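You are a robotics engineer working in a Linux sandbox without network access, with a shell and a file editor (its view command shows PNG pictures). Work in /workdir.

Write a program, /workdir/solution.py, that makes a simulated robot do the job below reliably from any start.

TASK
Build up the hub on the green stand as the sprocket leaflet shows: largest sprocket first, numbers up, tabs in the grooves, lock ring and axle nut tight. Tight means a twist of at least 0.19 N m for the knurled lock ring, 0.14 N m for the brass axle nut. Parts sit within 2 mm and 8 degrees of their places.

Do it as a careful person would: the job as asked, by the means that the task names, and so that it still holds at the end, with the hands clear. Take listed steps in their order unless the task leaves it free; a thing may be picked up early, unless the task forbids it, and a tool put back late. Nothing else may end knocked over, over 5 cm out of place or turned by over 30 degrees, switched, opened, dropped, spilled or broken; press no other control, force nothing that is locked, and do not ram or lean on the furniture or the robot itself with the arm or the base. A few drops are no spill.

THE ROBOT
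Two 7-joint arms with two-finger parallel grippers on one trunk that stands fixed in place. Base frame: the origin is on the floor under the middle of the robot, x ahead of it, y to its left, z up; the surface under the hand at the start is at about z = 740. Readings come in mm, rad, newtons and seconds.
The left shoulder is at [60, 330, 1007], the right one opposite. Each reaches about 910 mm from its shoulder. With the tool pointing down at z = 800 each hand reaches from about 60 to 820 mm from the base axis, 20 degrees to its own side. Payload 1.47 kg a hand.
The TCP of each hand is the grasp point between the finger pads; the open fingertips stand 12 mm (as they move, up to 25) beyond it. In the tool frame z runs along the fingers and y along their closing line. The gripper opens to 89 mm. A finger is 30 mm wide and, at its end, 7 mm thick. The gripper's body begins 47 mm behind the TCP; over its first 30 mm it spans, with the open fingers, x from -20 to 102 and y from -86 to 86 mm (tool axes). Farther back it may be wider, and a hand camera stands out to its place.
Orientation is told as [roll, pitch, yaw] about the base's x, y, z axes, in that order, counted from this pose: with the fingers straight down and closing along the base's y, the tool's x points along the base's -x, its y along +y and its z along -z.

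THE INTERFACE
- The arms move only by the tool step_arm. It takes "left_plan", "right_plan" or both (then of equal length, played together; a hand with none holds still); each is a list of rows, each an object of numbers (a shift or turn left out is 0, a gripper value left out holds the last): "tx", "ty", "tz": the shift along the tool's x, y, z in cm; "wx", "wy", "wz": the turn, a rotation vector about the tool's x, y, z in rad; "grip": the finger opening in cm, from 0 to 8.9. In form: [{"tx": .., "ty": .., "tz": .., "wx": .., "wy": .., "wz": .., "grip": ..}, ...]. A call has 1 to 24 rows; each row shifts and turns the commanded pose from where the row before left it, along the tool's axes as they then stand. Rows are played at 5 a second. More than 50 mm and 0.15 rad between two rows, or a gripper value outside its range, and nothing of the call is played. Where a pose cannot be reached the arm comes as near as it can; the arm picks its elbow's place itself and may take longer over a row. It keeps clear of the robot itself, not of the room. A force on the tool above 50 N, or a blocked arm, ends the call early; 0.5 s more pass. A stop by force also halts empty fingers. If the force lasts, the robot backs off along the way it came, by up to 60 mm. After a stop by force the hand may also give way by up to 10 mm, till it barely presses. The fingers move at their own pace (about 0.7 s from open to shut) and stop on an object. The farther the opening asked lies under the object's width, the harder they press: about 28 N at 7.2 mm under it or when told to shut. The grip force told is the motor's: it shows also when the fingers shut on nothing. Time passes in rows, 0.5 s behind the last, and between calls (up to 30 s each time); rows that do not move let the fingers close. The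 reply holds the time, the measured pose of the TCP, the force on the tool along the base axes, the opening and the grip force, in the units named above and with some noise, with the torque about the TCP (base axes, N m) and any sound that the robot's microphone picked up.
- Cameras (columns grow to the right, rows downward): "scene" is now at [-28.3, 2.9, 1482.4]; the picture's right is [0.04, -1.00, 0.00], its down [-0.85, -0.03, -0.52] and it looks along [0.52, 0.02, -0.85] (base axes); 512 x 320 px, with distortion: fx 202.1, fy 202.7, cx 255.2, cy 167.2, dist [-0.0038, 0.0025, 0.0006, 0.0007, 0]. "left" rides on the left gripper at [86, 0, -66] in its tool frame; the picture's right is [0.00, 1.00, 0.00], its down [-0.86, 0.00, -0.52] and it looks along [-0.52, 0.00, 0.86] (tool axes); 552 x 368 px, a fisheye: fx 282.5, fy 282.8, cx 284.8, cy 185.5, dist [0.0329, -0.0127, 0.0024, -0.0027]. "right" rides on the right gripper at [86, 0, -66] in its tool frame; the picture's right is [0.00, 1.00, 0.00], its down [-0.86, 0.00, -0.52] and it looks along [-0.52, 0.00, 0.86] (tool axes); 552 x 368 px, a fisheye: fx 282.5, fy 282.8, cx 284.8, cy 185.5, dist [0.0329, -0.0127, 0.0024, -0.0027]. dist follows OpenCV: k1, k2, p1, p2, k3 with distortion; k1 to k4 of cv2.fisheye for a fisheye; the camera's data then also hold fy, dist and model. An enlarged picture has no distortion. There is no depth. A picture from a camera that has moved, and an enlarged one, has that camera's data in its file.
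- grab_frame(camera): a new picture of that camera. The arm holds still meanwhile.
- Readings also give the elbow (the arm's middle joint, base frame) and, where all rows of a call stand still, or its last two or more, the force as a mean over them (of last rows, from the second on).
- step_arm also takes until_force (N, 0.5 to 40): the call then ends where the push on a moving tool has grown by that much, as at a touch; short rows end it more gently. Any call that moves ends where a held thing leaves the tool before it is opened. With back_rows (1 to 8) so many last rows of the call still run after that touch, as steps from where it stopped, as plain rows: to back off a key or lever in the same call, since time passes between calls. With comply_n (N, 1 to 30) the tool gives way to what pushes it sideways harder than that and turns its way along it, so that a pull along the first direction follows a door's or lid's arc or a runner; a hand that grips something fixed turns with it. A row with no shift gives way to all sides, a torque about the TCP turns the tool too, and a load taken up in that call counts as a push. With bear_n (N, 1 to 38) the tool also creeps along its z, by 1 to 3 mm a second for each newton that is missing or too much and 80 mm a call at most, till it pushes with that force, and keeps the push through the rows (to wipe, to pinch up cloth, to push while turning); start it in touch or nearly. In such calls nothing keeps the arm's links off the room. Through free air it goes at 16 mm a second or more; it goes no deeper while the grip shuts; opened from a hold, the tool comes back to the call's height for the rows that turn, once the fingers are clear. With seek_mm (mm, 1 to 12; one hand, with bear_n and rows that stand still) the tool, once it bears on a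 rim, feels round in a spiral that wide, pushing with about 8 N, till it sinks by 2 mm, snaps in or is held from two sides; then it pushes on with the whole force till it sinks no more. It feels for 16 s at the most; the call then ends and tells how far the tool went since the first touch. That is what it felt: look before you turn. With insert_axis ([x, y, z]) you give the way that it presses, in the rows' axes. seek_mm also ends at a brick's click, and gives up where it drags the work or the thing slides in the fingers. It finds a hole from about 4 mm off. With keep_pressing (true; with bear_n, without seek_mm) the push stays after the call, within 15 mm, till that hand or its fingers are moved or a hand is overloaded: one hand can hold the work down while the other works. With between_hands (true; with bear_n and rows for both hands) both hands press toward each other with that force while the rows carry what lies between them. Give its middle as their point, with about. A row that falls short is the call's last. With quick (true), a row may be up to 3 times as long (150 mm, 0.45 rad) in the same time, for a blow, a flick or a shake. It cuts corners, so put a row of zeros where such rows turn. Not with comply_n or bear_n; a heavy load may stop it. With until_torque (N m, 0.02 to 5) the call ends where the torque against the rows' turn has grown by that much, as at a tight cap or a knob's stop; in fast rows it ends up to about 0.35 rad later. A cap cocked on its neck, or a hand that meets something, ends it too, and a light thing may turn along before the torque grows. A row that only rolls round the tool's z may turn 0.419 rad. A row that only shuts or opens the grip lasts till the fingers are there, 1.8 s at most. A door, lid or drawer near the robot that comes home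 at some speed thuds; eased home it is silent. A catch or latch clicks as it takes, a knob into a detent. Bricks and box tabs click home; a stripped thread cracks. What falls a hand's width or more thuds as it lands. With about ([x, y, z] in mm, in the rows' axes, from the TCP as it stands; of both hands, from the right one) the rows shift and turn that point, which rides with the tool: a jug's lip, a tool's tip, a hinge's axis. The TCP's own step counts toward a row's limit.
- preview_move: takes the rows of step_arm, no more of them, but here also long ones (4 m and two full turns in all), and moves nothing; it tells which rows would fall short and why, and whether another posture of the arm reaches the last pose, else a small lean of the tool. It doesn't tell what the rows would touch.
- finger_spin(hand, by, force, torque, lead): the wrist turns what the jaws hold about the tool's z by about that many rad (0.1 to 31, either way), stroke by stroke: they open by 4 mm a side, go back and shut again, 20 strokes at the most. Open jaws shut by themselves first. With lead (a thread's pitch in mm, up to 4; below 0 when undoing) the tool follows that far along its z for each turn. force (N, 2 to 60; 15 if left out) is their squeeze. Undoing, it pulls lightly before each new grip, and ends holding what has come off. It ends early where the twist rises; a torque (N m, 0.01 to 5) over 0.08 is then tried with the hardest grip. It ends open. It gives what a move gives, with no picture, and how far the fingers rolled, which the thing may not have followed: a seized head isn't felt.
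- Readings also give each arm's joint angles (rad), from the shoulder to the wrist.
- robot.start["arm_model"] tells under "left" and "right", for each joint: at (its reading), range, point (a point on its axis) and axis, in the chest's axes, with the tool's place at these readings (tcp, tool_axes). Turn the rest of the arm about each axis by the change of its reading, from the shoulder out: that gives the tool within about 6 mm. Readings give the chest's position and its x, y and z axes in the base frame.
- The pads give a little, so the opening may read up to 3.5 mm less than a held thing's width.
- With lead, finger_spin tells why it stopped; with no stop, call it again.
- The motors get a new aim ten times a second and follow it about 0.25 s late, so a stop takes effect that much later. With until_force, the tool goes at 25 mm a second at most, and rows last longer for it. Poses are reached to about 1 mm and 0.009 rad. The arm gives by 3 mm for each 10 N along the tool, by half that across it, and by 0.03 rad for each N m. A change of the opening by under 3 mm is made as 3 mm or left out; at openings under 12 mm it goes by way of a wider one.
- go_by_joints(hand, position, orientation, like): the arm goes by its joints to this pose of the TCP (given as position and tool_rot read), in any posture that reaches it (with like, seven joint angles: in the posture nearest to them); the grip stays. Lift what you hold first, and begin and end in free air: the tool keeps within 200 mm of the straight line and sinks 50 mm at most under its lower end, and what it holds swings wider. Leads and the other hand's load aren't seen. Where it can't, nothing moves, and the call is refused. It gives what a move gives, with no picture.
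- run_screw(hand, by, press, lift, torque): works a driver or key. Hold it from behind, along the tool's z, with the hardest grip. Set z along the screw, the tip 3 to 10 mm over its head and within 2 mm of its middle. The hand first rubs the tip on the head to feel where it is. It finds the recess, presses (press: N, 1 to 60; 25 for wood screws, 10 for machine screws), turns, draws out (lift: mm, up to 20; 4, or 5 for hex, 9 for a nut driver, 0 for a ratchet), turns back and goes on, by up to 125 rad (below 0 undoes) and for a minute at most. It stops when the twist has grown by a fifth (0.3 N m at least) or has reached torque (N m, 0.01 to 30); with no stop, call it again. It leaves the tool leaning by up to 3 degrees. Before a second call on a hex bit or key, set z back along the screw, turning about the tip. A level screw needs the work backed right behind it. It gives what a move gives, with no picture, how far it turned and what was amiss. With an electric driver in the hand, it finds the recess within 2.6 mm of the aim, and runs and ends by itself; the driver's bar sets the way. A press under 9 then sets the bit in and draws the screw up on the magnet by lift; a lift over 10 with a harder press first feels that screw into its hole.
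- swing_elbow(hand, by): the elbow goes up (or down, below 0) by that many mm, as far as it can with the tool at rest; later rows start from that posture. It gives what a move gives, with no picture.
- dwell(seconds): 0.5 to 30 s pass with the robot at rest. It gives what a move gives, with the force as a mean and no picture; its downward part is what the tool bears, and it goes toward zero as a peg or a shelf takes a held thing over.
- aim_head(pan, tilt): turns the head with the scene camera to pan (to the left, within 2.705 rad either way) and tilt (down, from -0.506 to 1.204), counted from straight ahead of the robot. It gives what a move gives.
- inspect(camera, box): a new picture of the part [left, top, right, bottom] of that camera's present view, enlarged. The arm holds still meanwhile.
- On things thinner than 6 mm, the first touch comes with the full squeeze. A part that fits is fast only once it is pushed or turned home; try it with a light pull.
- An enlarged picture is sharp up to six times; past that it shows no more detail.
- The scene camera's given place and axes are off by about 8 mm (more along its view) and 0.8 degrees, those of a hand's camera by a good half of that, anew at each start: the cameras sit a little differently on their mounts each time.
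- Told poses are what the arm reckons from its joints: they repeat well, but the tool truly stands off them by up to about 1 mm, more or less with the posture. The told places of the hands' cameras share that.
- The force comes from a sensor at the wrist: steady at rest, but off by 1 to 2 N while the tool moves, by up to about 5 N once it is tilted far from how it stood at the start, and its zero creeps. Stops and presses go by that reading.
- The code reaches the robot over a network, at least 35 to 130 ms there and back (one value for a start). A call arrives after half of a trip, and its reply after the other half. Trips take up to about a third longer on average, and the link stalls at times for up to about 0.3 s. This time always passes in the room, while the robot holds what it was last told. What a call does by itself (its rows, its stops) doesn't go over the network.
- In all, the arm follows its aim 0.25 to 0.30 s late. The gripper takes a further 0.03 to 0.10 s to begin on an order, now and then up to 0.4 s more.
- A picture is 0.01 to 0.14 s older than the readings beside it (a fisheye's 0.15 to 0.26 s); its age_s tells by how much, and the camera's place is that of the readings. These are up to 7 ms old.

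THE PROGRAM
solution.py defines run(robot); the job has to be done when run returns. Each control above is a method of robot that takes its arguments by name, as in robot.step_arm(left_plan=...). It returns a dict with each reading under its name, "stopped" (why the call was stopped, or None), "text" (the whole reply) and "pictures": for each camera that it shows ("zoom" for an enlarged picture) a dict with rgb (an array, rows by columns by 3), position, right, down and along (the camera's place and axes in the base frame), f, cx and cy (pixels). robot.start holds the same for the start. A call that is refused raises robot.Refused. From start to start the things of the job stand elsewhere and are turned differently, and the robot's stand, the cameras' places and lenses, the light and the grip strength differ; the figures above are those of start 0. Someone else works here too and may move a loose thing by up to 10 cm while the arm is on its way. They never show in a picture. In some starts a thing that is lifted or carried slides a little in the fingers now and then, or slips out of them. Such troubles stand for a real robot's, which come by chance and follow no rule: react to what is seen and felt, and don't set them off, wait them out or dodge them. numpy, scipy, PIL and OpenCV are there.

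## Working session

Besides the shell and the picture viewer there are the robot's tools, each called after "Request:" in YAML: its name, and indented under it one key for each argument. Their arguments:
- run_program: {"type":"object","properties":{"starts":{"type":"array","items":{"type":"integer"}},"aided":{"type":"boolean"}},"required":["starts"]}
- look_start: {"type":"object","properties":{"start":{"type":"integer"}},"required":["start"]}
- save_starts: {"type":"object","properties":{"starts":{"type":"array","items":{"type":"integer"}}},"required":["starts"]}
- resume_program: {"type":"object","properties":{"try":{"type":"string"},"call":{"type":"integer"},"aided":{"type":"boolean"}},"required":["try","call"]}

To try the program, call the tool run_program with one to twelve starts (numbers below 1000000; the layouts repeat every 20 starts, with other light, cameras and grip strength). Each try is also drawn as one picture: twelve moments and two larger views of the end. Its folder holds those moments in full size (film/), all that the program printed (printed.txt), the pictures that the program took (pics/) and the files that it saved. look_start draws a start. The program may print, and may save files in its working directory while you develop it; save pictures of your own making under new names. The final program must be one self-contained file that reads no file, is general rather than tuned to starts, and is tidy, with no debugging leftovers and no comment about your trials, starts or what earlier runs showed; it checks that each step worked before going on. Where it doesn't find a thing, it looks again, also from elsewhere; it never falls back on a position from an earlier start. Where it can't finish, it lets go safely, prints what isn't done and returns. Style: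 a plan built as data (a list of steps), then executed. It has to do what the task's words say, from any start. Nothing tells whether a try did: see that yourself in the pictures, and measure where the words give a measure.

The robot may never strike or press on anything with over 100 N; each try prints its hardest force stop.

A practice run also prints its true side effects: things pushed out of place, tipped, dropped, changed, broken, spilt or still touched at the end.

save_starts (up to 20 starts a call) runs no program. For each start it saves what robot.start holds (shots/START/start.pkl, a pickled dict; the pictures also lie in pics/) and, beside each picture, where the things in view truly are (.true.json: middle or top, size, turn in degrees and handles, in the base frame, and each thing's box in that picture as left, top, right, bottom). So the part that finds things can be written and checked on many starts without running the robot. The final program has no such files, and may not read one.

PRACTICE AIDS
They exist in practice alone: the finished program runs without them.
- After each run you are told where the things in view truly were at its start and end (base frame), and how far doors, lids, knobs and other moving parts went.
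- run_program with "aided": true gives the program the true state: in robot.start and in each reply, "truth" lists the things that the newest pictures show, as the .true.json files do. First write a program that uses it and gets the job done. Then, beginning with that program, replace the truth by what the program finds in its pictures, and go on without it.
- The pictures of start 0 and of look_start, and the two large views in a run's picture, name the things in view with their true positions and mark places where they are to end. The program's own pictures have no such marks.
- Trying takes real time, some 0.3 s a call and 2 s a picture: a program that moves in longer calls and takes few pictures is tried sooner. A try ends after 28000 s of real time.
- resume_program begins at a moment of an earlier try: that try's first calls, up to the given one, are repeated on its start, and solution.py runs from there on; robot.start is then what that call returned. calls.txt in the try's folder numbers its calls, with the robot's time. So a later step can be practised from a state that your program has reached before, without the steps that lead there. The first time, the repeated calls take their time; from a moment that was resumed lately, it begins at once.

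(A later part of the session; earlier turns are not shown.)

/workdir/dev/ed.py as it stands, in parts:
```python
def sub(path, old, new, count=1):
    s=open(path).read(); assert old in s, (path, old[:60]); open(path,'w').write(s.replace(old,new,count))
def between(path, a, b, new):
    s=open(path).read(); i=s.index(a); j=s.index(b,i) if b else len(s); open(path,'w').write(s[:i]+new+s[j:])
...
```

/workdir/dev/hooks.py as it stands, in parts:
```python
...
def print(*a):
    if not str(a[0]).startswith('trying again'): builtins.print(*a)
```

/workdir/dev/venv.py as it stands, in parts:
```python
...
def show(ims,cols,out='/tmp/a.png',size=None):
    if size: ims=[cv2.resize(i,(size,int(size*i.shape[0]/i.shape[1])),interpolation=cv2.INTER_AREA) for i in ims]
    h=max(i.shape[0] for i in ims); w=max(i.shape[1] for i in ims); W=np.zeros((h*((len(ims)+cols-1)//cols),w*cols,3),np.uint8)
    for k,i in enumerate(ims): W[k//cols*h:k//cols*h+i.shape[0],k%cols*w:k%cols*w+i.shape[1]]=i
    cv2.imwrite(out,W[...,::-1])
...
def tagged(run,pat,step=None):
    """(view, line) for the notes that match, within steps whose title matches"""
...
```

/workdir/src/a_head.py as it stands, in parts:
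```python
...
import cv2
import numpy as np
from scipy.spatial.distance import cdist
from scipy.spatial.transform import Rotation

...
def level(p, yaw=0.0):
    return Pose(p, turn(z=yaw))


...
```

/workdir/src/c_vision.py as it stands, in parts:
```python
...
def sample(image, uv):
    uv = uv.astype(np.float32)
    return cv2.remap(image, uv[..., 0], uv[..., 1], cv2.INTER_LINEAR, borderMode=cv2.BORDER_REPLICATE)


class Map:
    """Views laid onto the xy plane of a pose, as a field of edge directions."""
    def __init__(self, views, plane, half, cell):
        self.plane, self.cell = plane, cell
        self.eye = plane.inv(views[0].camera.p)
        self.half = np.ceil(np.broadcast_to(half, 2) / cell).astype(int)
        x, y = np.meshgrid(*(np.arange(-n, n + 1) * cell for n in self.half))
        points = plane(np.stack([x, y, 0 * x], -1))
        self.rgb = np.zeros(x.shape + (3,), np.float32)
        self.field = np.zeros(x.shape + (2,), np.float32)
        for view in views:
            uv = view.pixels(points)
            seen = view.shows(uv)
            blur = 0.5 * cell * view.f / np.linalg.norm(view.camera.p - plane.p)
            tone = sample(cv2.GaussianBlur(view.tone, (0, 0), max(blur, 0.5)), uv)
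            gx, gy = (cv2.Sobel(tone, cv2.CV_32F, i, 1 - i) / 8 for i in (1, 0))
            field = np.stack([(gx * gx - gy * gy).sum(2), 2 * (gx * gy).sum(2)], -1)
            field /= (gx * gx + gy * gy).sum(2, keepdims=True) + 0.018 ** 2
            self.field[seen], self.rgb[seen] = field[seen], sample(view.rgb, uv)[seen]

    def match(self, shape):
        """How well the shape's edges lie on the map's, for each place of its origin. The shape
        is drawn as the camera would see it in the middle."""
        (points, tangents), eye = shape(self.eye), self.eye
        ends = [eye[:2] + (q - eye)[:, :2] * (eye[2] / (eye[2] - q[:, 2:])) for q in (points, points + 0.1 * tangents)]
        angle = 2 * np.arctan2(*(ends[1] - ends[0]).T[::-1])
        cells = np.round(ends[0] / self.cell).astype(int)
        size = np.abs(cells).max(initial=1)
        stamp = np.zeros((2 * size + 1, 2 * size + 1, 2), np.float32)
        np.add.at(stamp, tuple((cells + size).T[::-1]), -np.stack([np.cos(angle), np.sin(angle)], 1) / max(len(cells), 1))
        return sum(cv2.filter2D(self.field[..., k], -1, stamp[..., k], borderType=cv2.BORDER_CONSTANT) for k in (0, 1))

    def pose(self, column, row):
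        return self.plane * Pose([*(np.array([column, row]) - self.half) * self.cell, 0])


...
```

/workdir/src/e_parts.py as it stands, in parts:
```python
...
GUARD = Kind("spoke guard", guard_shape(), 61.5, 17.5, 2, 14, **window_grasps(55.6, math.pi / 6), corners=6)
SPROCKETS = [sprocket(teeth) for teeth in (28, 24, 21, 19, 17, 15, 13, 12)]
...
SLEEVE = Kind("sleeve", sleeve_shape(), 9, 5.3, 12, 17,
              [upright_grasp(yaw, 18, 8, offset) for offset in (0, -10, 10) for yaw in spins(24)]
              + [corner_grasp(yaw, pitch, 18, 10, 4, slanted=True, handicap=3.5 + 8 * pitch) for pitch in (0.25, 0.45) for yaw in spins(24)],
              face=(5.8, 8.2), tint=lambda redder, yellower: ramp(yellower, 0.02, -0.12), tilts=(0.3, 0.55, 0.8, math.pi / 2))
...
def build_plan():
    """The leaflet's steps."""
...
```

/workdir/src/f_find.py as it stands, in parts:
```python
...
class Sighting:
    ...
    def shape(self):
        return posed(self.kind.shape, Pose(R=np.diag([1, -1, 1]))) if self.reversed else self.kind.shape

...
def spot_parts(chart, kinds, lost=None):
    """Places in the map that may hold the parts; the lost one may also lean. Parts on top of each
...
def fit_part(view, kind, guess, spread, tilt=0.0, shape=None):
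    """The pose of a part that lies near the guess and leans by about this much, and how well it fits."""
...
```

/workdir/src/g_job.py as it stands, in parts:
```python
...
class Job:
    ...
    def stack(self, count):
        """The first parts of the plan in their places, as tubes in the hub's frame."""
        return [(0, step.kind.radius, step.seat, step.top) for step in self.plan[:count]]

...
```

```bash
cd /workdir && sed -n 401,800p src/g_*.py
```

```text
            if all(arm.reaches(goal) for arm, tool in tools.items() for goal in [tool] + self.way_out(arm, tool)):
                return tools[giver], grasp, part
        raise Trouble(f"the hands cannot meet to turn the {hold.kind.name} over")

    def take_over(self, taker, grasp, pose):
        """Closes the other hand on the held part, which it expects at this pose, and gives its hold."""
        kind, out = self.hold.kind, pose.R[:, 2]
        taker.move(*self.way_out(taker, pose * grasp.tool)[::-1], pose * grasp.tool + 100 * out, opening=89)
        view = taker.look(pose.p, kind.radius + 20)
        seen = Sighting(kind, *best_of(fit_part(view, kind, pose, 8, tilt) for tilt in (0, 0.15)), view)
        seen = seen if shows_number(view, kind, seen.pose) else upside_down(seen)
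        grasp = min(kind.grasps, key=lambda other: angle_between(seen.pose * other.tool, taker.aim))
        taker.move(seen.pose * grasp.tool + CLOSE * out, opening=grasp.opening)
        pairs = [(view, seen.shape), (taker.look(pose.p, kind.radius + 9), seen.shape)]
        pose, support = refine(pairs, seen.pose, leeway(kind, 2, 2, 0.02))
        note("behind", (seen.pose.inv * pose).p, seen.score, support, seen.reversed)
        if support < 0.4:
            raise Trouble(f"the {kind.name} is not seen in the other hand")
        taker.move(pose * grasp.tool + 14 * out)
        self.close_on(taker, kind, grasp, pose)
        return Hold(taker, kind, grasp, taker.pose.inv * pose, self.hold.origin, seen.reversed)

    def turn_over(self):
        """Passes the part to the other hand, which takes it from its other side."""
        giver, taker = sorted(self.arms, key=lambda arm: arm is not self.hold.arm)
        tool, grasp, pose = self.meeting(taker)
        back, down = self.way_out(giver, tool)
        self.travel(giver, down)
        giver.move(back, tool, step=30)
        idle, opening = taker, grasp.opening
        try:
            opening, self.hold = self.hold.grasp.opening, self.take_over(taker, grasp, pose)
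            self.working, idle = taker, giver
        finally:
            idle.grip(opening)
            idle.move(*self.way_out(idle, idle.aim), idle.parking, step=20)
            self.working.move(*self.way_out(self.working, self.working.aim), step=30)

    # ---- setting aside

    def free_spots(self):
        """The tool's poses that have the held part, as it is turned now, on free pieces of the board."""
        hold, arm, things = self.hold, self.hold.arm, self.loose_things()
        lying = arm.aim * hold.part
        foot = lying([0, 0, -hold.kind.height]) - hold.kind.radius * math.sin(lying.tilt) * UP
        spots = [self.bench([x, y, BOARD]) for x in np.arange(BOARD_LOW[0] + 35, BOARD_HIGH[0] - 60, 15)
                 for y in range(-300, 301, 15) if 180 < math.hypot(x, y) < 300]
        spots.sort(key=lambda spot: 0.02 * np.linalg.norm(spot - foot) - min(clearance(spot[None], things), hold.kind.radius + 25))
        for spot in spots:
            tool = arm.aim + (spot - foot)
            if clearance(spot[None], things) > hold.kind.radius and arm.reaches(tool):
                if self.room(self.swept(tool, hold.grasp), [0, 0], self.done) > 6:
                    yield tool

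    def put_down(self, tools):
        """Sets the held part down with the first of these poses of the tool that the arm gets to."""
        hold, arm = self.hold, self.hold.arm
        for tool in tools:
            with suppress(OutOfReach):
                self.travel(arm, tool + 25 * UP)
                self.feel(tool + -2 * UP, 3, step=1.5)
                self.sightings.insert(0, Sighting(hold.kind, arm.pose * hold.part, 1.0))
                return self.let_go()
        raise Trouble(f"there is no free place for the {hold.kind.name}")

    def put_back(self):
        """Sets the held part down where it was taken from, or else on a free place."""
        self.put_down(chain([self.hold.origin * self.hold.part.inv], self.free_spots()))

    def clear_sleeve(self):
        """Moves the sleeve away if the sprockets would overhang it."""
        if not self.hold:
            sighting = self.find(SLEEVE)
            choice = self.choose_grasp(SLEEVE, sighting.pose, len(self.plan))
            if choice and choice[2] >= 12 and not choice[1].slanted:
                self.sightings.insert(0, Sighting(SLEEVE, sighting.pose, 1.0))
                return True
            self.pick(sighting)
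        self.put_down(self.free_spots())
        return True

    # ---- fitting

    def over_hub(self, height, shift=(0, 0), twist=0.0):
        """The tool's pose that has the held part on the hub's axis, its underside at this height."""
        hold = self.hold
        return self.hubs[hold.arm] * level([*shift, height + hold.kind.height], hold.yaw + twist) * hold.part.inv

    def underside(self):
        """Where the middle of the held part's underside is, in the hub's frame."""
        hold = self.hold
        return (self.hubs[hold.arm].inv * hold.arm.pose * hold.part)([0, 0, -hold.kind.height])

    def choose_turn(self):
        """Turns the part as little as its tabs and the arm's reach allow."""
        hold, arm = self.hold, self.hold.arm
        if hold.kind is SLEEVE and hold.part.inv(CAMERA_MOUNT.p)[2] < -SLEEVE.height / 2:
            hold.part = hold.part * Pose([0, 0, -SLEEVE.height], turn(x=math.pi))
        yaws = [(self.hub.inv * hold.origin).yaw]
        if hold.kind.keyed:
            yaws = [yaws[0] - wrap(yaws[0], 2 * math.pi / 3)]
        hold.yaw = 0.0
        natural = arm.side * natural_heading(self.over_hub(0)) - arm.heading(self.over_hub(0))
        others = sorted(spins(3 if hold.kind.keyed else hold.kind.corners or 24), key=lambda yaw: abs(wrap(yaw - natural)))
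        for hold.yaw in others if hold.kind is SLEEVE else yaws + others:
            if all(map(arm.reaches, (self.over_hub(SHOULDER / 2), self.over_hub(AXLE_TOP + 40), self.viewpoint()))):
                return
        raise Trouble(f"the hub is out of reach with the {hold.kind.name}")

    def viewpoint(self):
        """The tool's pose from which its camera sees the hub past the held part, or through its bore."""
        tool = self.over_hub(AXLE_TOP + 10)
        away = (self.hub.p - tool(CAMERA_MOUNT.p)) * [1, 1, 0]
        distance = np.linalg.norm(away)
        return tool + away / distance * (self.hold.kind.radius + 4) if distance > 40 else tool

    def look_at_held(self):
        """Looks how the part lies in the fingers."""
        hold, arm, kind = self.hold, self.hold.arm, self.hold.kind
        expected = arm.pose * hold.part
        view = arm.look(expected.p, kind.radius + 10)
        shape = unhidden(kind.shape, HUB_COLUMNS, self.hubs[arm].inv * expected)
        pose, support = refine([(view, shape)], expected, leeway(kind, 2, 0.05 if kind is SLEEVE else 1, 0.03))
        if support < 0.55:
            pose, support = best_of([(pose, support)] + [
                refine([(view, shape)], search(view, shape, expected * Pose([0, 0, rise]), 10, self.slides(expected)), leeway(kind, 3, 3, 0.1))
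                for rise in (0, -3, -6, 3)])
        change = arm.pose.inv * pose
        note("held", change.p - hold.part.p, rotvec(change.R @ hold.part.R.T) * 57.3, support)
        if support < 0.35:
            raise Trouble(f"the {kind.name} is not seen in the fingers")
        hold.part = arm.pose.inv * pose

    def slides(self, pose):
        """How a part at this pose may have swung about the closing line of the fingers."""
        axis = pose.R.T @ self.hold.arm.pose.R[:, 1]
        return [Pose(R=turn(*angle * axis)) for angle in np.arange(-0.4, 0.41, 0.05)]

    def look_at_hub(self):
        """Finds the hub's axis from the very place from which the held part was seen."""
        arm, kind = self.hold.arm, self.hold.kind
        hub, (x, y, z) = self.hubs[arm], self.underside()
        cover = (kind.bore - 0.5, kind.radius + 1, z, z + kind.height)
        shape = unhidden(unhidden(hub_top_shape, HUB_COLUMNS + self.stack(self.done)), [cover], Pose([-x, -y, 0]))
        view = arm.look(hub([0, 0, 18]), 28)
        starts = hub, search(view, shape, hub, 8)
        pose, support = best_of(refine([(view, shape)], start, [1, 1, 0, 0, 0, 0], (4, 3, 2, 2)) for start in starts)
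        note("hub", pose.p - self.bench.p, support)
        if support < 0.55:
            whole, clear = find_hub(arm.look(hub.p, 130), self.assembly_shape(), hub, 110, [0])
            note("whole hub", whole.p - hub.p, whole.yaw - hub.yaw, clear)
            if clear < 0.4:
                raise Trouble("the hub is not seen clearly")
            if math.dist(whole.p, hub.p) > 4:
                self.hub, self.hubs = whole, {each: whole * hub.inv * old for each, old in self.hubs.items()}
                raise Trouble("the hub is not where it was")
        if support > 0.55 or math.dist(pose.p, hub.p) < 1.5:
            self.hub = self.hubs[arm] = pose

    def line_up(self, step):
        """Brings the held part over the mouth of its shaft."""
        arm = self.hold.arm
        self.choose_turn()
        self.travel(arm, self.viewpoint())
        self.look_at_held()
        self.look_at_hub()
        lowest = AXLE_TOP + 8 if step.mouth == AXLE_TOP else THREAD_TOP + 4
        arm.move(self.viewpoint(), self.over_hub(AXLE_TOP + 10), self.over_hub(lowest), step=12)

    def feel_axle(self):
        """Sets the held part's face on the axle: the height felt tells how far off it is along the line of sight."""
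        hold, arm = self.hold, self.hold.arm
        aside = 5.5 * np.cross((self.hubs[arm].R.T @ arm.aim.R)[:, 1], UP)[:2]
        arm.move(self.over_hub(AXLE_TOP + 6, aside))
        if not self.feel(self.over_hub(AXLE_TOP - 7, aside), GENTLE, CREEP):
            raise Trouble("the axle is not felt where it should be")
        error, part = self.underside()[2] - AXLE_TOP, arm.pose * hold.part
        note("axle", self.underside())
        ray = part.p - arm.pose(arm.mount.p)
        hold.part = arm.pose.inv * (part + ray * (np.clip(error, -0.6, 0.2) - error) / ray[2])
        arm.move(arm.aim + 2.5 * UP, self.over_hub(AXLE_TOP + 2.5))

    def feel_rim(self, step):
        """The height of the grooved body's rim, felt with the sprocket's tabs beside the grooves."""
        self.hold.arm.move(self.over_hub(THREAD_TOP + 4, twist=0.15))
        self.feel(self.over_hub(step.mouth - 3, twist=0.15), GENTLE, CREEP)
        height = self.underside()[2]
        note("rim", self.underside())
        if abs(height - step.mouth) > 2:
            raise Trouble("the hub's rim is not felt where it should be")
        self.hold.arm.move(self.over_hub(height + 1.5, twist=0.15), self.over_hub(height + 1.5))
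        return height

    def enter(self, step):
        """Brings the held part onto its shaft, pecking round the mouth till it goes on."""
        self.line_up(step)
        arm, catch = self.hold.arm, min(3, (step.mouth - step.seat) / 2)
        rim = self.feel_rim(step) if catch < 2 else step.mouth
        if step.mouth == AXLE_TOP:
            self.feel_axle()
        shift, twist, pecks = (0, 0), 0.0, []
        while len(pecks) < 30:
            self.feel(self.over_hub(max(step.seat - 1.5, rim - 5), shift, twist), GENTLE, CREEP)
            *place, height = self.underside()
            note("peck", np.array(shift), twist, self.underside())
            if height < rim - catch:
                self.hold.yaw += twist
                return
            pecks.append([*place, min(height, rim + 0.5)])
            if len(pecks) % 5 == 3:
                self.look_at_held()
            shift, hover = likeliest_axis(np.array(pecks)), max(height + 0.8, rim + 1.5)
            twist = 0.012 * (len(pecks) % 3 - 1) if len(pecks) > 7 and step.kind.keyed else 0.0
            arm.move(arm.aim + (hover - height) * UP, self.over_hub(hover, shift, twist))
        raise Trouble(f"the {step.kind.name} does not go onto the hub")

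    def lowest(self, step):
        """How low the held part gets before it is home, or the hand stands on the stack or the axle."""
        x, y, z = (self.hubs[self.hold.arm].inv * self.hold.arm.pose)(hand_points(self.hold.grasp.width)).T
        floor = np.select([np.hypot(x, y) < 7, np.hypot(x, y) < GUARD.radius + 3], [AXLE_TOP, step.seat], BOARD)
        return max(step.seat, self.underside()[2] - (z - floor).min())

    def slide_on(self, step):
        """Lowers the part till it or the hand comes to rest, easing it where it rubs."""
        self.enter(step)
        lowest = self.lowest(step)
        for _ in range(5):
            if self.underside()[2] < lowest + 1.5:
                break
            self.feel(self.over_hub(lowest - 0.5, self.underside()[:2]), 2.5, step=1.2)
            note("down", self.underside(), step.seat, lowest)
        if self.underside()[2] > max(lowest + 4, step.mouth - 6 if step.kind is SLEEVE else lowest):
            raise Trouble(f"the {step.kind.name} jams on the hub")
        self.let_go()

    def screw_on(self, step):
        """Runs the part down its thread till it is tight; takes it off again if that comes too soon or never."""
        self.enter(step)
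        self.feel(self.over_hub(step.seat - 1, self.underside()[:2]), 3, step=1)
        note("thread", self.underside(), step.seat)
        arm, turns = self.hold.arm, self.underside()[2] - step.seat
        made, stopped = arm.spin(turns + 4, torque=step.torque)
        if "torque asked" not in (stopped or "") or made < turns - 2:
            arm.spin(-made - 1.5)
            arm.grip(self.hold.grasp.width - 8)
            raise Trouble(f"the {step.kind.name} does not run home on its thread")
        self.tightened = step
        self.let_go()

    # ---- checking

    def seen_on_hub(self, step):
        """A sighting of the part wherever it has stayed on its shaft, or None."""
        arm, kind = self.working, step.kind
        hub, span = self.hubs[arm], step.mouth - step.seat
        view = arm.look(hub([0, 0, step.top + span / 2]), kind.radius + 8 + span / 3)

        def fit(rise, tilt):
            place = Pose([0, 0, step.top + rise])
            shape = unhidden(kind.shape, HUB_COLUMNS, place)
            pose, support = fit_part(view, kind, hub * place, 2, tilt, shape)
            return refine([(view, shape)], pose, leeway(kind, 1, 1, 0.1), (3, 2, 2)) if support > 0.45 else (pose, support)

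        pose, support = fit(0, 0)
        if support < 0.6:
            pose, support = best_of([(pose, support)] + [fit(rise, tilt) for rise in np.arange(2, span + 13, 4) for tilt in (0, 0.2)])
        note("seat", kind.name, (hub.inv * pose).p - [0, 0, step.top], pose.tilt * 57.3, (hub.inv * pose).yaw * 57.3, support)
        return Sighting(kind, pose, support, view) if support > 0.53 else None

    def is_home(self, step, sighting):
        place = self.hubs[self.working].inv * sighting.pose
        askew = step.kind.keyed and abs(wrap(place.yaw, 2 * math.pi / 3)) > 0.08
        loose = step.torque and self.tightened is not step
        return -3 < place.p[2] - step.top < 1.4 and place.tilt < 0.07 and not askew and not loose

    def check(self, step):
        """Whether the part is home, as seen from where the hand is or else from its usual side.
        A part that sits badly on the hub is noted, so that it is picked up again."""
        arm, sighting = self.working, None
        for elsewhere in (False, True):
            if elsewhere:
                self.travel(arm, Pose(self.hub.p + 75 * UP, tool_axes(arm.side * math.pi / 2)), opening=89)
            sighting = self.seen_on_hub(step) or sighting
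            if sighting and self.is_home(step, sighting):
                self.places.append(level([0, 0, step.top], (self.hub.inv * sighting.pose).yaw))
                return True
        if sighting:
            self.sightings.insert(0, sighting)
        return False

    # ---- the plan

    def back_off(self):
        """Gets the hand clear after a trouble, with the part if it still has it and that comes along."""
        arm = self.working
        clear = arm.aim.at_height(max(arm.aim.p[2] + 5, self.safe_height(arm.aim)))
        if self.hold and self.gripping() and not arm.feel(clear, 12, step=5):
            return
        self.hold = None
        arm.grip(min(89, arm.opening + 8))
        arm.feel(clear, 12, step=5)

    def attempt(self, action, *arguments):
        """What the action returns, or None if it runs into a trouble that another try may get round."""
        try:
            return action(*arguments)
        except Missing:
            raise
        except Trouble as trouble:
            note("TROUBLE", trouble)
            print(f"trying again: {trouble}")
            self.back_off()
            return None

    def put_on(self, step):
        if not self.hold:
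            self.pick(self.find(step.kind))
        if self.hold.reversed:
            self.turn_over()
        if self.hold.reversed:
            raise Trouble(f"the number of the {step.kind.name} is not seen")
        (self.screw_on if step.torque else self.slide_on)(step)

    def review(self, step):
        """Whether the part that has left the hand is home. If it is not on the hub, it is looked for."""
        place = self.working.pose.p
        if math.dist(place[:2], self.hub.p[:2]) < 90 and self.check(step):
            return True
        if not any(sighting.view for sighting in self.sighted(step.kind)):
            self.look_round(step.kind, [place])
        return False

    def fit(self, step):
        """Carries out one step of the plan and checks it, trying again where it goes wrong."""
        self.tried.clear()
        for arm in self.arms:
            arm.missed.clear()
        for _ in range(ATTEMPTS):
            self.attempt(self.put_on, step)
            if not self.hold and self.attempt(self.review, step):
                return
        raise Trouble(f"the {step.kind.name} did not get home")

    def make_room(self):
        with suppress(Missing):
            for _ in range(ATTEMPTS):
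                if self.attempt(self.clear_sleeve):
                    return
                if not self.hold:
                    self.look_round(SLEEVE, [self.working.pose.p])

    def carry_out(self):
        try:
            self.prepare()
            self.make_room()
            for step in self.plan:
                note("=====", self.done, step.kind.name)
                self.fit(step)
                self.done += 1
                pending = [step.kind for step in self.plan[self.done:]]
                self.sightings = [s for s in self.sightings if s.kind in pending]
        except Trouble as trouble:
            note("GIVING UP", trouble)
            print(f"giving up: {trouble}")
            print("not fitted:", ", ".join(step.kind.name for step in self.plan[self.done:]))
        if self.hold:
            self.attempt(self.put_back)
        if self.hub:
            self.attempt(self.park)


def run(robot):
    Job(robot, build_plan()).carry_out()
```

```bash
cd /workdir && cp -r src bak/src7 && cat dev/hooks.py dev/venv.py dev/t10.py dev/t9.py dev/keys.py dev/mk.sh dev/drops.py; ls runs | tail -12
```

```text
# ======== dev hooks
import builtins, pickle, time as _time
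np.set_printoptions(suppress=True, precision=2, linewidth=200)
_LOG = open('log.txt', 'a')
def log(*a): builtins.print(*a, file=_LOG, flush=True)
_N = [0, 0]
_call = Link.__call__
def _logged(self, control, **a):
    _N[0] += 1
    try: r = _call(self, control, **a)
    except Trouble as e: log('#', _N[0], control, 'REFUSED', e); raise
    h = a.get('hand') or ('left' if 'left_plan' in a else 'right' if 'right_plan' in a else None)
    if control == 'preview_move': 'every row is in reach' in r['text'] or log('#', _N[0], 'PREVIEW', r['text'][:400])
    elif h:
        extra = {k: v for k, v in a.items() if k not in ('hand', 'left_plan', 'right_plan', 'like', 'position', 'orientation')}
        log(f"#{_N[0]} t={r['time']} {control[:4]} {h[0]} n={len(a.get(h+'_plan', []))} {extra or ''} p{r[h+'_position']} r{r[h+'_tool_rot']} F{r[h+'_wrist_force']} T{r[h+'_torque']} w={r[h+'_grip_width']} gf={r[h+'_finger_force']} q7={r[h+'_joint angles'][6]} {(r['stopped'] or '').replace('the force on the tool changed by as much as was asked; the commanded pose now lies on the row','F').replace(' hand)',')').replace('stopped in row','STOP')[:400].split(chr(39)+'s line')[0]} {r.get('sound', '')}")
        if control == 'finger_spin': log('   ', {k: v for k, v in r.items() if not k.startswith(('left', 'right', 'chest', 'head', 'text', 'pictures', 'truth'))})
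    return r
Link.__call__ = _logged
_vinit = View.__init__
def _vsave(self, picture, camera):
    _vinit(self, picture, camera); self.n = _N[0]
View.__init__ = _vsave
def dump(name, view, **more):
    ok, buf = cv2.imencode('.png', view.rgb)
    pickle.dump(dict(png=buf, f=view.f, cx=view.centre[0], cy=view.centre[1], cam=(view.camera.p, view.camera.R), **more), open(name + '.pkl', 'wb'))
_look = Arm.look
def _looked(self, point, radius):
    v = _look(self, point, radius); dump(f'v{_N[0]:03d}', v, tool=(self.pose.p, self.pose.R), w=self.opening, P=np.array(point), arm=self.name); return v
Arm.look = _looked
_hlook = Head.look
def _hlooked(self, points=None):
    v = _hlook(self, points)
    if v is not None: dump(f'h{_N[0]:03d}', v)
    return v
Head.look = _hlooked
def note(*a): log('   *', *[np.round(x, 2) if isinstance(x, (float, np.floating, np.ndarray)) else x for x in a])
_survey = Job.survey
def _surveyed(self, *a):
    _survey(self, *a); note('hub', self.hub.p, self.hub.yaw, 'head error', self.head_error, [(h.p, round(h.yaw, 3)) for h in self.hubs.values()])
    for k in dict.fromkeys(s.kind for s in self.sightings): note(k.name, *[f'{s.score:.2f}{(s.pose.p - self.hub.p)[:2].round()}' for s in self.sightings if s.kind is k])
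Job.survey = _surveyed
def print(*a):
    if not str(a[0]).startswith('trying again'): builtins.print(*a)
import pickle,glob,sys,time,os
for _f in sorted(glob.glob('/workdir/src/[a-z]_*.py')): exec(open(_f).read())
np.set_printoptions(suppress=True, precision=2, linewidth=200)
def note(*a): print('   *', *[np.round(x, 2) if isinstance(x, (float, np.floating, np.ndarray)) else x for x in a])
def ld(s,n,run='019'): return pickle.load(open(f'/workdir/runs/{run}_start{s}/{n}.pkl','rb'))
def draw(view,shape,pose,col=(255,0,255),scale=1,im=None):
    if im is None: im=cv2.resize(view.rgb,None,fx=scale,fy=scale,interpolation=cv2.INTER_CUBIC).copy()
    P,T=shape(pose.inv(view.camera.p)); uv=view.pixels(pose(P)); uv=uv[view.shows(uv)]
    for u,v in (uv+.5)*scale-.5: im[int(round(v)),int(round(u))]=col; im[int(round(v))-1,int(round(u))]=col
    return im
def show(ims,cols,out='/tmp/a.png',size=None):
    if size: ims=[cv2.resize(i,(size,int(size*i.shape[0]/i.shape[1])),interpolation=cv2.INTER_AREA) for i in ims]
    h=max(i.shape[0] for i in ims); w=max(i.shape[1] for i in ims); W=np.zeros((h*((len(ims)+cols-1)//cols),w*cols,3),np.uint8)
    for k,i in enumerate(ims): W[k//cols*h:k//cols*h+i.shape[0],k%cols*w:k%cols*w+i.shape[1]]=i
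    cv2.imwrite(out,W[...,::-1])
STARTS=[0,1,4,5,6,8,10,12]
def mounts(): return {k:Pose(*v) for k,v in pickle.load(open('/tmp/mounts.pkl','rb')).items()}
def hv(s,n,run='019'):
    z=ld(s,n,run); return hand_view(z,Pose(*z['tcp']),MOUNTS[s,n.split('_')[0]],z['w']),z
def lv(path):
    z=pickle.load(open(path,'rb')); z['rgb']=cv2.imdecode(z['png'],1)
    if 'tool' in z:
        T=Pose(*z['tool']); v=hand_view(z,T,T.inv*Pose(*z['cam']),z['w']); v.tool=T
    else: v=View(z,Pose(*z['cam']))
    v.z=z; return v
class FakeRobot:
    Refused=KeyError
    def __init__(s,n=0): s.start=pickle.load(open(f'/workdir/shots/{n}/start.pkl','rb'))
import re
def tagged(run,pat,step=None):
    """(view, line) for the notes that match, within steps whose title matches"""
    n=0; on=step is None; out=[]
    for l in open(f'/workdir/runs/{run}/log.txt').read().split('\n'):
        m=re.match(r'# ?(\d+)',l)
        if m: n=int(m[1])
        if step and '=====' in l: on=bool(re.search(step,l))
        if on and re.search(r'\* '+pat,l):
            for k in (1,2):
                f=f'/workdir/runs/{run}/v{n+k+(pat.startswith("hub")):03d}.pkl'
                if os.path.exists(f): out.append((lv(f),l)); break
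    return out
def hubz(run):
    l=[l for l in open(f'/workdir/runs/{run}/log.txt') if 'head error' in l][0]
    return np.array([float(x) for x in re.findall(r'-?\d+\.?\d*',l)[:3]])

def rebuild(job):
    height = SHOULDER
    for k, step in enumerate(job.plan):
        if step.mouth == BODY_TOP:
            job.plan[k] = Step(step.kind, BODY_TOP, height); height += step.kind.height

def run(robot):
    rng = np.random.default_rng(int(robot.start["pictures"]["scene"]["rgb"].sum()) + SEED)
    job = Job(robot, build_plan()); job.prepare(); job.make_room()
    state = dict(rows=None, want=False)
    play, close_on = Arm.play, Job.close_on
    def closed(arm, kind, grasp, pose):
        close_on(arm, kind, grasp, pose)
        if state['want']: state.update(want=False, rows=float(rng.uniform(25, 330)))
    Job.close_on = staticmethod(closed)
    def slipping(self, rows, **stops):
        if state['rows'] is not None and job.hold and not stops:
            for k, row in enumerate(rows):
                state['rows'] -= 10 * math.hypot(row.get('tx', 0), row.get('ty', 0), row.get('tz', 0))
                if state['rows'] < 0 or (k == len(rows) - 1 and len(rows) > 8):
                    state['rows'] = None; w = job.hold.grasp.width
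                    cut = [dict(r) for r in rows[:k + 3]]; cut[k]['grip'] = round(min(89, w + 6) / 10, 2)
                    play(self, cut + [{}]); play(self, [{'grip': round((w - 8) / 10, 2)}, {}])
                    note('DROP', job.hold.kind.name, self.pose.p - job.hold.origin.p)
                    return 'the held thing left the tool'
        return play(self, rows, **stops)
    Arm.play = slipping
    whole = True
    while job.done < len(job.plan):
        step = job.plan[job.done]
        note("=====", job.done, step.kind.name); state.update(want=step.kind is not SPACER or rng.random() < 0.5, rows=None)
        if step.torque and not whole:
            def no_screw(self, step):
                self.enter(step); self.back_off(); self.put_down(self.free_spots()); raise Missing('fine')
            Job.screw_on = no_screw
        try:
            job.fit(step); job.done += 1
        except Trouble as e:
            note('GIVING UP', e); print('FAILED', step.kind.name, e); whole = False
            if job.hold: job.attempt(job.put_back)
            if job.hold: job.let_go()
            job.plan.pop(job.done); rebuild(job)
        pending = [step.kind for step in job.plan[job.done:]]
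        job.sightings = [s for s in job.sightings if s.kind in pending]
    job.attempt(job.park)
SEED = 0

def subplan(kinds):
    full, plan, height = build_plan(), [], SHOULDER
    for kind in kinds:
        step = [s for s in full if s.kind is kind][0]; full.remove(step)
        if step.mouth == BODY_TOP: step = Step(step.kind, BODY_TOP, height); height += step.kind.height
        plan.append(step)
    return plan + full

def finish(job):
    job.fit(job.plan[job.done]); job.done += 1
    pending = [step.kind for step in job.plan[job.done:]]
    job.sightings = [s for s in job.sightings if s.kind in pending]; job.tried.clear()

def lay(job, x, y):
    hold = job.hold; lying = hold.arm.aim * hold.part
    goal = level(job.bench([x, y, BOARD + hold.kind.height]), lying.yaw)
    job.put_down([goal * turn_ * hold.part.inv for turn_ in yawed([0, 1, -1, 2, -2, 3]) if hold.arm.reaches(goal * turn_ * hold.part.inv)])

def run(robot):
    K = {k.corners: k for k in SPROCKETS}; L = layout(robot)
    if L in (0, 1):
        kinds = [K[n] for n in ((28, 21, 12) if L == 0 else (24, 17, 13))]
        job = Job(robot, subplan(kinds)); job.prepare()
        for kind in kinds:
            note('=====', job.done, kind.name)
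            job.pick(job.find(kind)); job.attempt(job.turn_over)
            if L == 1 and kind is not K[24] and job.hold:
                job.choose_turn(); job.travel(job.hold.arm, job.viewpoint()); lay(job, 0, -325)
            finish(job)
        job.park(); return
    kind = {5: K[24], 7: K[28], 9: GUARD}[L]
    job = Job(robot, subplan([K[24], kind] if L != 5 else [kind])); job.prepare()
    if L != 5: finish(job)
    job.pick(job.find(kind))
    if L != 5:
        job.choose_turn(); job.travel(job.hold.arm, job.viewpoint())
    lay(job, 0, -322 if L != 5 else -328)
    w, first = kind.grasps[0].width, math.pi / 6 * (kind is GUARD)
    for pitch, inset in [(0.22, 3), (0.3, 1.5), (0.3, 3), (0.38, 0), (0.38, 2), (0.55, 0), (0.785, 0), (0.22, 4.5), (0.3, 0), (0.22, 3), (0.3, 1.5), (0.55, 0), (0.785, 0)]:
        kind.low_grasps[:] = [corner_grasp(yaw, pitch, w, 4, inset) for yaw in spins(6, first)]
        job.tried.clear()
        s = job.find(kind); pose = s.pose
        arm, grasp, _ = job.choose_grasp(kind, pose, job.done, stay=10)
        job.travel(arm, job.way_in(pose * grasp.tool, grasp, HOVER), opening=grasp.opening)
        arm.move(job.way_in(pose * grasp.tool, grasp, CLOSE))
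        pose = job.second_look(s, arm.look(pose.p, kind.radius + 9))
        arm.move(job.way_in(pose * grasp.tool, grasp, 14))
        arm.feel(pose * grasp.tool, 3); base = arm.aim
        out = [pose.tilt, arm.pose([-15, 0, fingertip(arm.opening)])[2] - pose.p[2], arm.reading("wrist_force")[2]]
        arm.grip(grasp.width - 8)
        out += [arm.opening - grasp.width, arm.pose.p[2] - base.p[2], arm.reading("wrist_force")[2], float(arm.reading("finger_force"))]
        arm.aim = Pose(arm.pose.p, base.R)
        rows, arm.aim = arm.rows_through([base + 12 * UP], 3); st = arm.play(rows + [{}] * 8)
        out += [arm.opening - grasp.width, float(arm.reading("finger_force"))]
        v = arm.look(pose.p, kind.radius + 9); q, sup = fit_part(v, kind, pose + 10 * UP, 5)
        note('EXP', kind.corners, pitch, inset, np.array(out), q.p[2] - pose.p[2], q.tilt, sup, st and st[:60])
        arm.aim = Pose(arm.pose.p, base.R)
        arm.feel(base + 0.5 * UP, 3); arm.grip(grasp.opening); arm.aim = Pose(arm.pose.p, base.R); arm.move(arm.aim + 30 * UP)
        job.sightings.insert(0, Sighting(kind, pose, 1.0))

KEYS = {0: (447.8, 223.9, 1018.0), 1: (406.3, 495.5, 1102.2), 2: (393.2, 244.8, 1120.9), 3: (354.5, 167.2, 1119.5), 4: (388.4, 251.5, 1077.9), 5: (516.9, 86.9, 1046.3), 6: (376.9, 106.5, 1071.3), 7: (422.5, 189.4, 1082.1), 8: (477.8, 347.6, 1046.2), 9: (328.7, 212.7, 1123.8), 10: (441.7, 138.4, 1031.3), 11: (455.0, 215.2, 1050.7), 12: (448.8, 112.3, 1026.9), 13: (393.7, 243.3, 1084.5), 14: (425.0, 316.3, 1048.6), 15: (425.8, 181.5, 1027.5), 16: (343.7, 187.4, 1123.6), 17: (425.3, 182.3, 1036.4), 18: (372.7, 118.4, 1073.1), 19: (429.1, 171.4, 1030.2)}
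def layout(robot): return min(KEYS, key=lambda s: math.dist(KEYS[s], robot.start["left_position"]))
cd /workdir; cat src/[a-z]_*.py dev/hooks.py $@ > solution.py; python3 -m py_compile solution.py
import sys,re,glob
for f in sorted(glob.glob(f'/workdir/runs/{sys.argv[1]}_start*/log.txt')):
    print('##',f.split('/')[-2]); line=''; on=False; pk=0
    for l in open(f):
        if '*' not in l[:5]: continue
        l=re.sub(r'\s+',' ',l[5:]).replace('[ ','[').replace(' ]',']').strip(); n=re.findall(r'-?\d+\.\d*',l)
        if l.startswith('====='):
            if on: print(line[:int(sys.argv[2]) if len(sys.argv)>2 else 300])
            line=l[6:].replace('-tooth sprocket','T')+': '; on=False
        elif l.startswith('DROP') or (l.startswith('TROUBLE the part slipped') and not on): on=True; line+='D'+str([round(float(x)) for x in n]).replace(' ','')+' '
        elif not on and not l.startswith(('TROUBLE','GIVING')): continue
        elif l.startswith('look'): line+=f'L({float(n[2]):.0f},{float(n[4]):.2f},{float(n[5]):.2f}) '.replace('0.','.')
        elif l.startswith('grasp'): line+=f'G{l[6]}{float(n[0]):.1f}r{float(re.findall(r"] (\S+)",l)[0]):.0f}'+'REV'*('REVERSED' in l)+' '
        elif l.startswith('closed'): line+=f'C({float(n[0]):.0f},{float(n[1]):.0f}) '
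        elif l.startswith('round'): line+='R '
        elif l.startswith('behind'): line+='FLIP '
        elif l.startswith('seat'): line+=f'S({float(n[2]):.0f},{float(n[-1]):.1f}) '
        elif l.startswith('TROUBLE') and 'part slipped' not in l: on=True; line+='!'+' '.join(re.sub(r'the |\d+-tooth sprocket|spacer ring|TROUBLE ','',l).split()[:4])+'! '
        elif l.startswith('GIVING'): on=True; line=line.replace(': ',' FAIL: ',1) if not l.endswith('fine') else line
        elif l.startswith('UNFOLD'): line+='UNF '
    if on: print(line[:300])
037_start5
037_start7
037_start9
038_start0
038_start1
038_start5
038_start7
038_start9
039_start2
039_start4
039_start6
039_start8
```

```bash
cd /workdir && cat > /tmp/prof.py <<'EOF'
exec(open('dev/venv.py').read())
import cProfile,pstats
run='039_start8'
T=tagged(run,'look 17')
print(len(T)); v,l=T[-1]; print(l)
n=[float(x) for x in re.findall(r'-?\d+\.\d*',l)]
k=[s for s in SPROCKETS if s.corners==17][0]
g=level(n[:3])
t=time.time(); print(fit_part(v,k,g,26)[1], time.time()-t)
t=time.time(); print(fit_part(v,k,g,26,0.3)[1], time.time()-t)
t=time.time(); print(fit_part(v,SLEEVE,g,26,0.3)[1], time.time()-t)
t=time.time(); print(fit_part(v,GUARD,g,26,0.3)[1], time.time()-t)
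ch=Map([v],g,140+k.radius/2,0.6); kinds=[s.kind for s in build_plan()][9:]
t=time.time(); spot_parts(ch,kinds,k); print(time.time()-t)
cProfile.run('spot_parts(ch,kinds,k); fit_part(v,k,g,26,0.3)','/tmp/p'); pstats.Stats('/tmp/p').sort_stats('tottime').print_stats(8)
EOF
python3 /tmp/prof.py 2>&1 | cut -c1-170; python3 -c "import cv2,scipy,numpy;print(cv2.__version__,scipy.__version__,numpy.__version__,cv2.getNumThreads())"
```

```text
3
   * look 17-tooth sprocket [393.07 230.51 763.19] 0.04 0.32 0.87
0.31154649166465626 0.2386486530303955
0.8684302438655921 1.1919288635253906
0.41498846302910397 0.39878058433532715
0.11816880533389156 2.9621522426605225
8.127597332000732
Fri Jan  1 23:09:14 2027    /tmp/p

         89759 function calls in 9.516 seconds

   Ordered by: internal time
   List reduced from 183 to 8 due to restriction <8>

   ncalls  tottime  percall  cumtime  percall filename:lineno(function)
     1196    8.851    0.007    8.851    0.007 {filter2D}
        1    0.170    0.170    8.366    8.366 <string>:78(spot_parts)
      604    0.078    0.000    8.673    0.014 {built-in method builtins.sum}
      594    0.074    0.000    8.899    0.015 <string>:74(match)
      965    0.053    0.000    0.123    0.000 <string>:76(seen)
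      594    0.044    0.000    0.044    0.000 {method 'at' of 'numpy.ufunc' objects}
     2612    0.032    0.000    0.032    0.000 {method 'reduce' of 'numpy.ufunc' objects}
     3911    0.025    0.000    0.026    0.000 <string>:37(__call__)


4.12.0 1.16.1 2.3.5 2
```

```bash
cd /workdir && cat > /tmp/e1.py <<'EOF'
exec(open('/workdir/dev/ed.py').read())
sub(A,"import numpy as np\n","import numpy as np\nfrom scipy.fft import fft2, ifft2, next_fast_len\n")
sub(C,"""        self.field = np.zeros(x.shape + (2,), np.float32)
""","""        field = np.zeros(x.shape, np.complex64)
""")
sub(C,"""            field = np.stack([(gx * gx - gy * gy).sum(2), 2 * (gx * gy).sum(2)], -1)
            field /= (gx * gx + gy * gy).sum(2, keepdims=True) + 0.018 ** 2
            self.field[seen], self.rgb[seen] = field[seen], sample(view.rgb, uv)[seen]
""","""            edges = ((gx + 1j * gy) ** 2).sum(2) / ((gx * gx + gy * gy).sum(2) + 0.018 ** 2)
            field[seen], self.rgb[seen] = edges[seen], sample(view.rgb, uv)[seen]
        self.spectrum = fft2(field, [next_fast_len(n) for n in x.shape])
""")
between(C,"        angle = 2 * np.arctan2(*(ends[1]","    def pose(self, column","""        angle = np.arctan2(*(ends[1] - ends[0]).T[::-1])
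        cells = -np.round(ends[0][:, ::-1] / self.cell).astype(int) % self.spectrum.shape
        stamp = np.zeros_like(self.spectrum)
        np.add.at(stamp, tuple(cells.T), -np.exp(-2j * angle) / max(len(cells), 1))
        return ifft2(fft2(stamp) * self.spectrum).real[:self.rgb.shape[0], :self.rgb.shape[1]].copy()

""")
EOF
python3 /tmp/e1.py; cat dev/ed.py; sed -n 52,88p src/c_vision.py; python3 /tmp/prof.py 2>&1 | cut -c1-170
```

```text
def sub(path, old, new, count=1):
    s=open(path).read(); assert old in s, (path, old[:60]); open(path,'w').write(s.replace(old,new,count))
def between(path, a, b, new):
    s=open(path).read(); i=s.index(a); j=s.index(b,i) if b else len(s); open(path,'w').write(s[:i]+new+s[j:])
A,B,C,R,P,F,G=['/workdir/src/'+n for n in ('a_head.py','b_shapes.py','c_vision.py','d_robot.py','e_parts.py','f_find.py','g_job.py')]

class Map:
    """Views laid onto the xy plane of a pose, as a field of edge directions."""

    def __init__(self, views, plane, half, cell):
        self.plane, self.cell = plane, cell
        self.eye = plane.inv(views[0].camera.p)
        self.half = np.ceil(np.broadcast_to(half, 2) / cell).astype(int)
        x, y = np.meshgrid(*(np.arange(-n, n + 1) * cell for n in self.half))
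        points = plane(np.stack([x, y, 0 * x], -1))
        self.rgb = np.zeros(x.shape + (3,), np.float32)
        field = np.zeros(x.shape, np.complex64)
        for view in views:
            uv = view.pixels(points)
            seen = view.shows(uv)
            blur = 0.5 * cell * view.f / np.linalg.norm(view.camera.p - plane.p)
            tone = sample(cv2.GaussianBlur(view.tone, (0, 0), max(blur, 0.5)), uv)
            gx, gy = (cv2.Sobel(tone, cv2.CV_32F, i, 1 - i) / 8 for i in (1, 0))
            edges = ((gx + 1j * gy) ** 2).sum(2) / ((gx * gx + gy * gy).sum(2) + 0.018 ** 2)
            field[seen], self.rgb[seen] = edges[seen], sample(view.rgb, uv)[seen]
        self.spectrum = fft2(field, [next_fast_len(n) for n in x.shape])

    def match(self, shape):
        """How well the shape's edges lie on the map's, for each place of its origin. The shape
        is drawn as the camera would see it in the middle."""
        (points, tangents), eye = shape(self.eye), self.eye
        ends = [eye[:2] + (q - eye)[:, :2] * (eye[2] / (eye[2] - q[:, 2:])) for q in (points, points + 0.1 * tangents)]
        angle = np.arctan2(*(ends[1] - ends[0]).T[::-1])
        cells = -np.round(ends[0][:, ::-1] / self.cell).astype(int) % self.spectrum.shape
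        stamp = np.zeros_like(self.spectrum)
        np.add.at(stamp, tuple(cells.T), -np.exp(-2j * angle) / max(len(cells), 1))
        return ifft2(fft2(stamp) * self.spectrum).real[:self.rgb.shape[0], :self.rgb.shape[1]].copy()

    def pose(self, column, row):
        return self.plane * Pose([*(np.array([column, row]) - self.half) * self.cell, 0])


3
   * look 17-tooth sprocket [393.07 230.51 763.19] 0.04 0.32 0.87
0.31154649166465626 0.07055258750915527
0.8684302438655921 0.19904255867004395
0.41498846302910397 0.426469087600708
0.11816880533389156 0.46724939346313477
3.033036708831787
Fri Jan  1 23:09:43 2027    /tmp/p

         126061 function calls in 3.626 seconds

   Ordered by: internal time
   List reduced from 203 to 8 due to restriction <8>

   ncalls  tottime  percall  cumtime  percall filename:lineno(function)
     1190    2.406    0.002    2.406    0.002 {built-in method scipy.fft._pocketfft.pypocketfft.c2c}
        8    0.301    0.038    0.301    0.038 {filter2D}
        1    0.199    0.199    3.425    3.425 <string>:78(spot_parts)
      594    0.182    0.000    2.936    0.005 <string>:74(match)
      614    0.065    0.000    0.065    0.000 {method 'copy' of 'numpy.ndarray' objects}
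      965    0.050    0.000    0.120    0.000 <string>:76(seen)
     2016    0.030    0.000    0.030    0.000 {method 'reduce' of 'numpy.ufunc' objects}
```

```bash
cd /workdir && sh dev/seg.sh 039_start2 "17-tooth" 70 | cut -c1-230 | grep -v "^#.*step" | head -50; cat dev/seg.sh
```

```text
===== 9 17T|look 17T [395.7 189.9 763.7] 0.0 0.0 0.84|grasp left 1.4 [0. 0. 12.2] 12 |again [395.7 190.1 763.6] 0.0 0.0 0.8 0.88|closed -0.1 0.2 [-0.3 0.1 -1.3]|DROP 17T [47.4 -140.4 172.5]|TROUBLE the part slipped out of the left
# usage: seg.sh run_start pattern [n]  : notes of the step whose ===== line matches
grep '\*' runs/$1/log.txt | awk -v p="$2" '/=====/{on=($0~p)} on' | cut -c6-150 | sed -E 's/  +/ /g; s/\[ /[/g; s/ \]/]/g; s/([0-9]\.[0-9])[0-9]+([] ])/\1\2/g; s/-tooth sprocket/T/' | head -${3:-30} | tr '\n' '|'; echo
```

```bash
cd /workdir && sh dev/seg.sh 039_start2 "17-tooth" 26 | tr '|' '\n' | cut -c1-200; cat > /tmp/v.py <<'EOF'
exec(open('dev/venv.py').read())
run='039_start2'
L=tagged(run,'look 17','17-tooth'); Aa=tagged(run,'again','17-tooth'); H=tagged(run,'held','17-tooth')
print(len(L),len(Aa),len(H))
show([L[-1][0].rgb,Aa[-1][0].rgb,H[0][0].rgb],3,size=500)
EOF
python3 /tmp/v.py
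```

```text
===== 9 17T
look 17T [395.7 189.9 763.7] 0.0 0.0 0.84
grasp left 1.4 [0. 0. 12.2] 12 
again [395.7 190.1 763.6] 0.0 0.0 0.8 0.88
closed -0.1 0.2 [-0.3 0.1 -1.3]
DROP 17T [47.4 -140.4 172.5]
TROUBLE the part slipped out of the left hand
seat 17T [0.3 1.1 13.0] 0.5 1.6 0.33
seat 17T [0.7 1.8 13.8] 10.9 120.3 0.28
round 17T 0.35[311. 9. 763.] 0.25[303. 165. 751.] 0.25[303. 93. 751.] 0.25[440. 86. 763.] 0.36[429. -139. 762.]
look 17T [300.5 12.5 744.0] -2.2 0.2 0.3
look 17T [307.8 159.1 760.0] 2.3 0.5 0.21
round 17T 0.36[312. 9. 763.] 0.26[446. 91. 742.] 0.26[308. 94. 751.] 0.24[308. -78. 742.] 0.36[429. -139. 762.]
look 17T [440.0 84.6 763.1] -0.2 0.3 0.9
look 17T [439.7 84.1 763.6] -0.2 0.3 0.85
grasp right -1.6 [-14.1 0. 13.8] 10.4 
again [439.7 84.0 763.4] -0.2 0.3 0.8 0.85
closed -0.2 0.2 [-0.4 1.1 -0.4]
held [-2.5 1.0 -2.0] [0.2 -6.7 0.4] 0.23
TROUBLE the 17T is not seen in the fingers
held [-3.5 1.2 -0.7] [0.2 -3.5 -0.1] 0.22
TROUBLE the 17T is not seen in the fingers
held [-3.3 1.2 -0.8] [0.1 -4.1 -0.2] 0.22
TROUBLE the 17T is not seen in the fingers
held [-3.2 1.4 -1.8] [1.7 -5.8 0.6] 0.21
TROUBLE the 17T is not seen in the fingers

5 2 9
```

View /tmp/a.png

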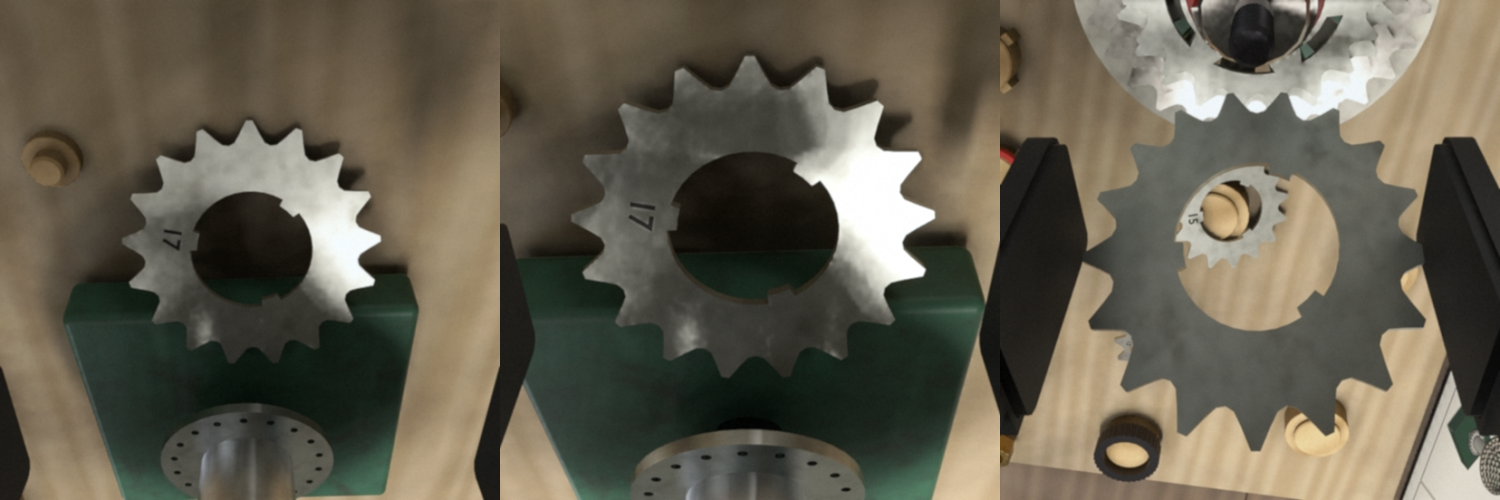

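```bash
cd /workdir && for d in runs/03[0-9]_start*; do f=$d/log.txt; [ -f $f ] || continue; echo -n "$(basename $d): "; grep '\*' $f | awk '/=====/{exit} /look sleeve|grasp/' | cut -c6-90 | sed -E 's/  +/ /g' | tr '\n' '|' | cut -c1-260; echo; done | grep grasp | tail -14; python3 - <<'EOF'
import json,glob,numpy as np
for s in range(20):
    fs=glob.glob(f'/workdir/shots/{s}/pics/*scene*.true.json')
    if not fs: continue
    t=json.load(open(fs[0]))
    if s==0: print([x.get('name') for x in (t if isinstance(t,list) else t.get('things',[]))][:40])
    break
EOF
```

```text
035_start5: grasp right -1.05 0.0 [-10.05 0. 18.06] 12|
036_start0: grasp right -1.74 0.0 [ 0. 0. 17.94] 12|
036_start3: grasp left 1.4 0.0 [ 0. 0. 12.24] 12|
037_start0: grasp right -1.74 0.0 [ 0. 0. 17.94] 12|
037_start1: grasp right -1.31 0.0 [ 0. 0. 10.27] 12|
037_start5: grasp right -1.05 0.0 [ 0. 0. 14.28] 12|
037_start7: grasp left 1.4 0.0 [ 0. 0. 12.24] 12|
037_start9: grasp left 1.83 0.0 [0. 0. 7.43] 12|
038_start5: grasp right -1.05 [-10.05 0. 18.06] 12 |
038_start7: grasp right -1.05 [-10.05 0. 18.06] 12 |grasp left 1.05 [-10.05 -0. 18.06] 12 |
038_start9: grasp right -1.05 [-10.05 0. 18.06] 12 |grasp left 1.57 [-10.05 0. 16.7 ] 12 |
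039_start2: look sleeve [409.71 95.88 761.86] 0.0 0.0 0.85|grasp left 1.31 [ 0. 0. 16.96] 8.55 |
039_start4: look sleeve [622.73 74.82 760.21] -0.0 0.0 0.81|grasp left 2.88 [ 0. 0. 16.96] 11.5 |
039_start8: look sleeve [553.63 -39.38 760.65] 0.0 0.01 0.79|grasp right -1.57 [ 0. 0. 16.96] 11.74 |
['spoke guard', 'twenty-eight-tooth sprocket', 'spacer ring', 'twenty-four-tooth sprocket', 'spacer ring', 'twenty-one-tooth sprocket', 'spacer ring', 'nineteen-tooth sprocket', 'spacer ring', 'seventeen-tooth sprocket', 'spacer ring', 'fifteen-tooth sprocket', 'spacer ring', 'thirteen-tooth sprocket', 'spacer ring', 'twelve-tooth sprocket']
```

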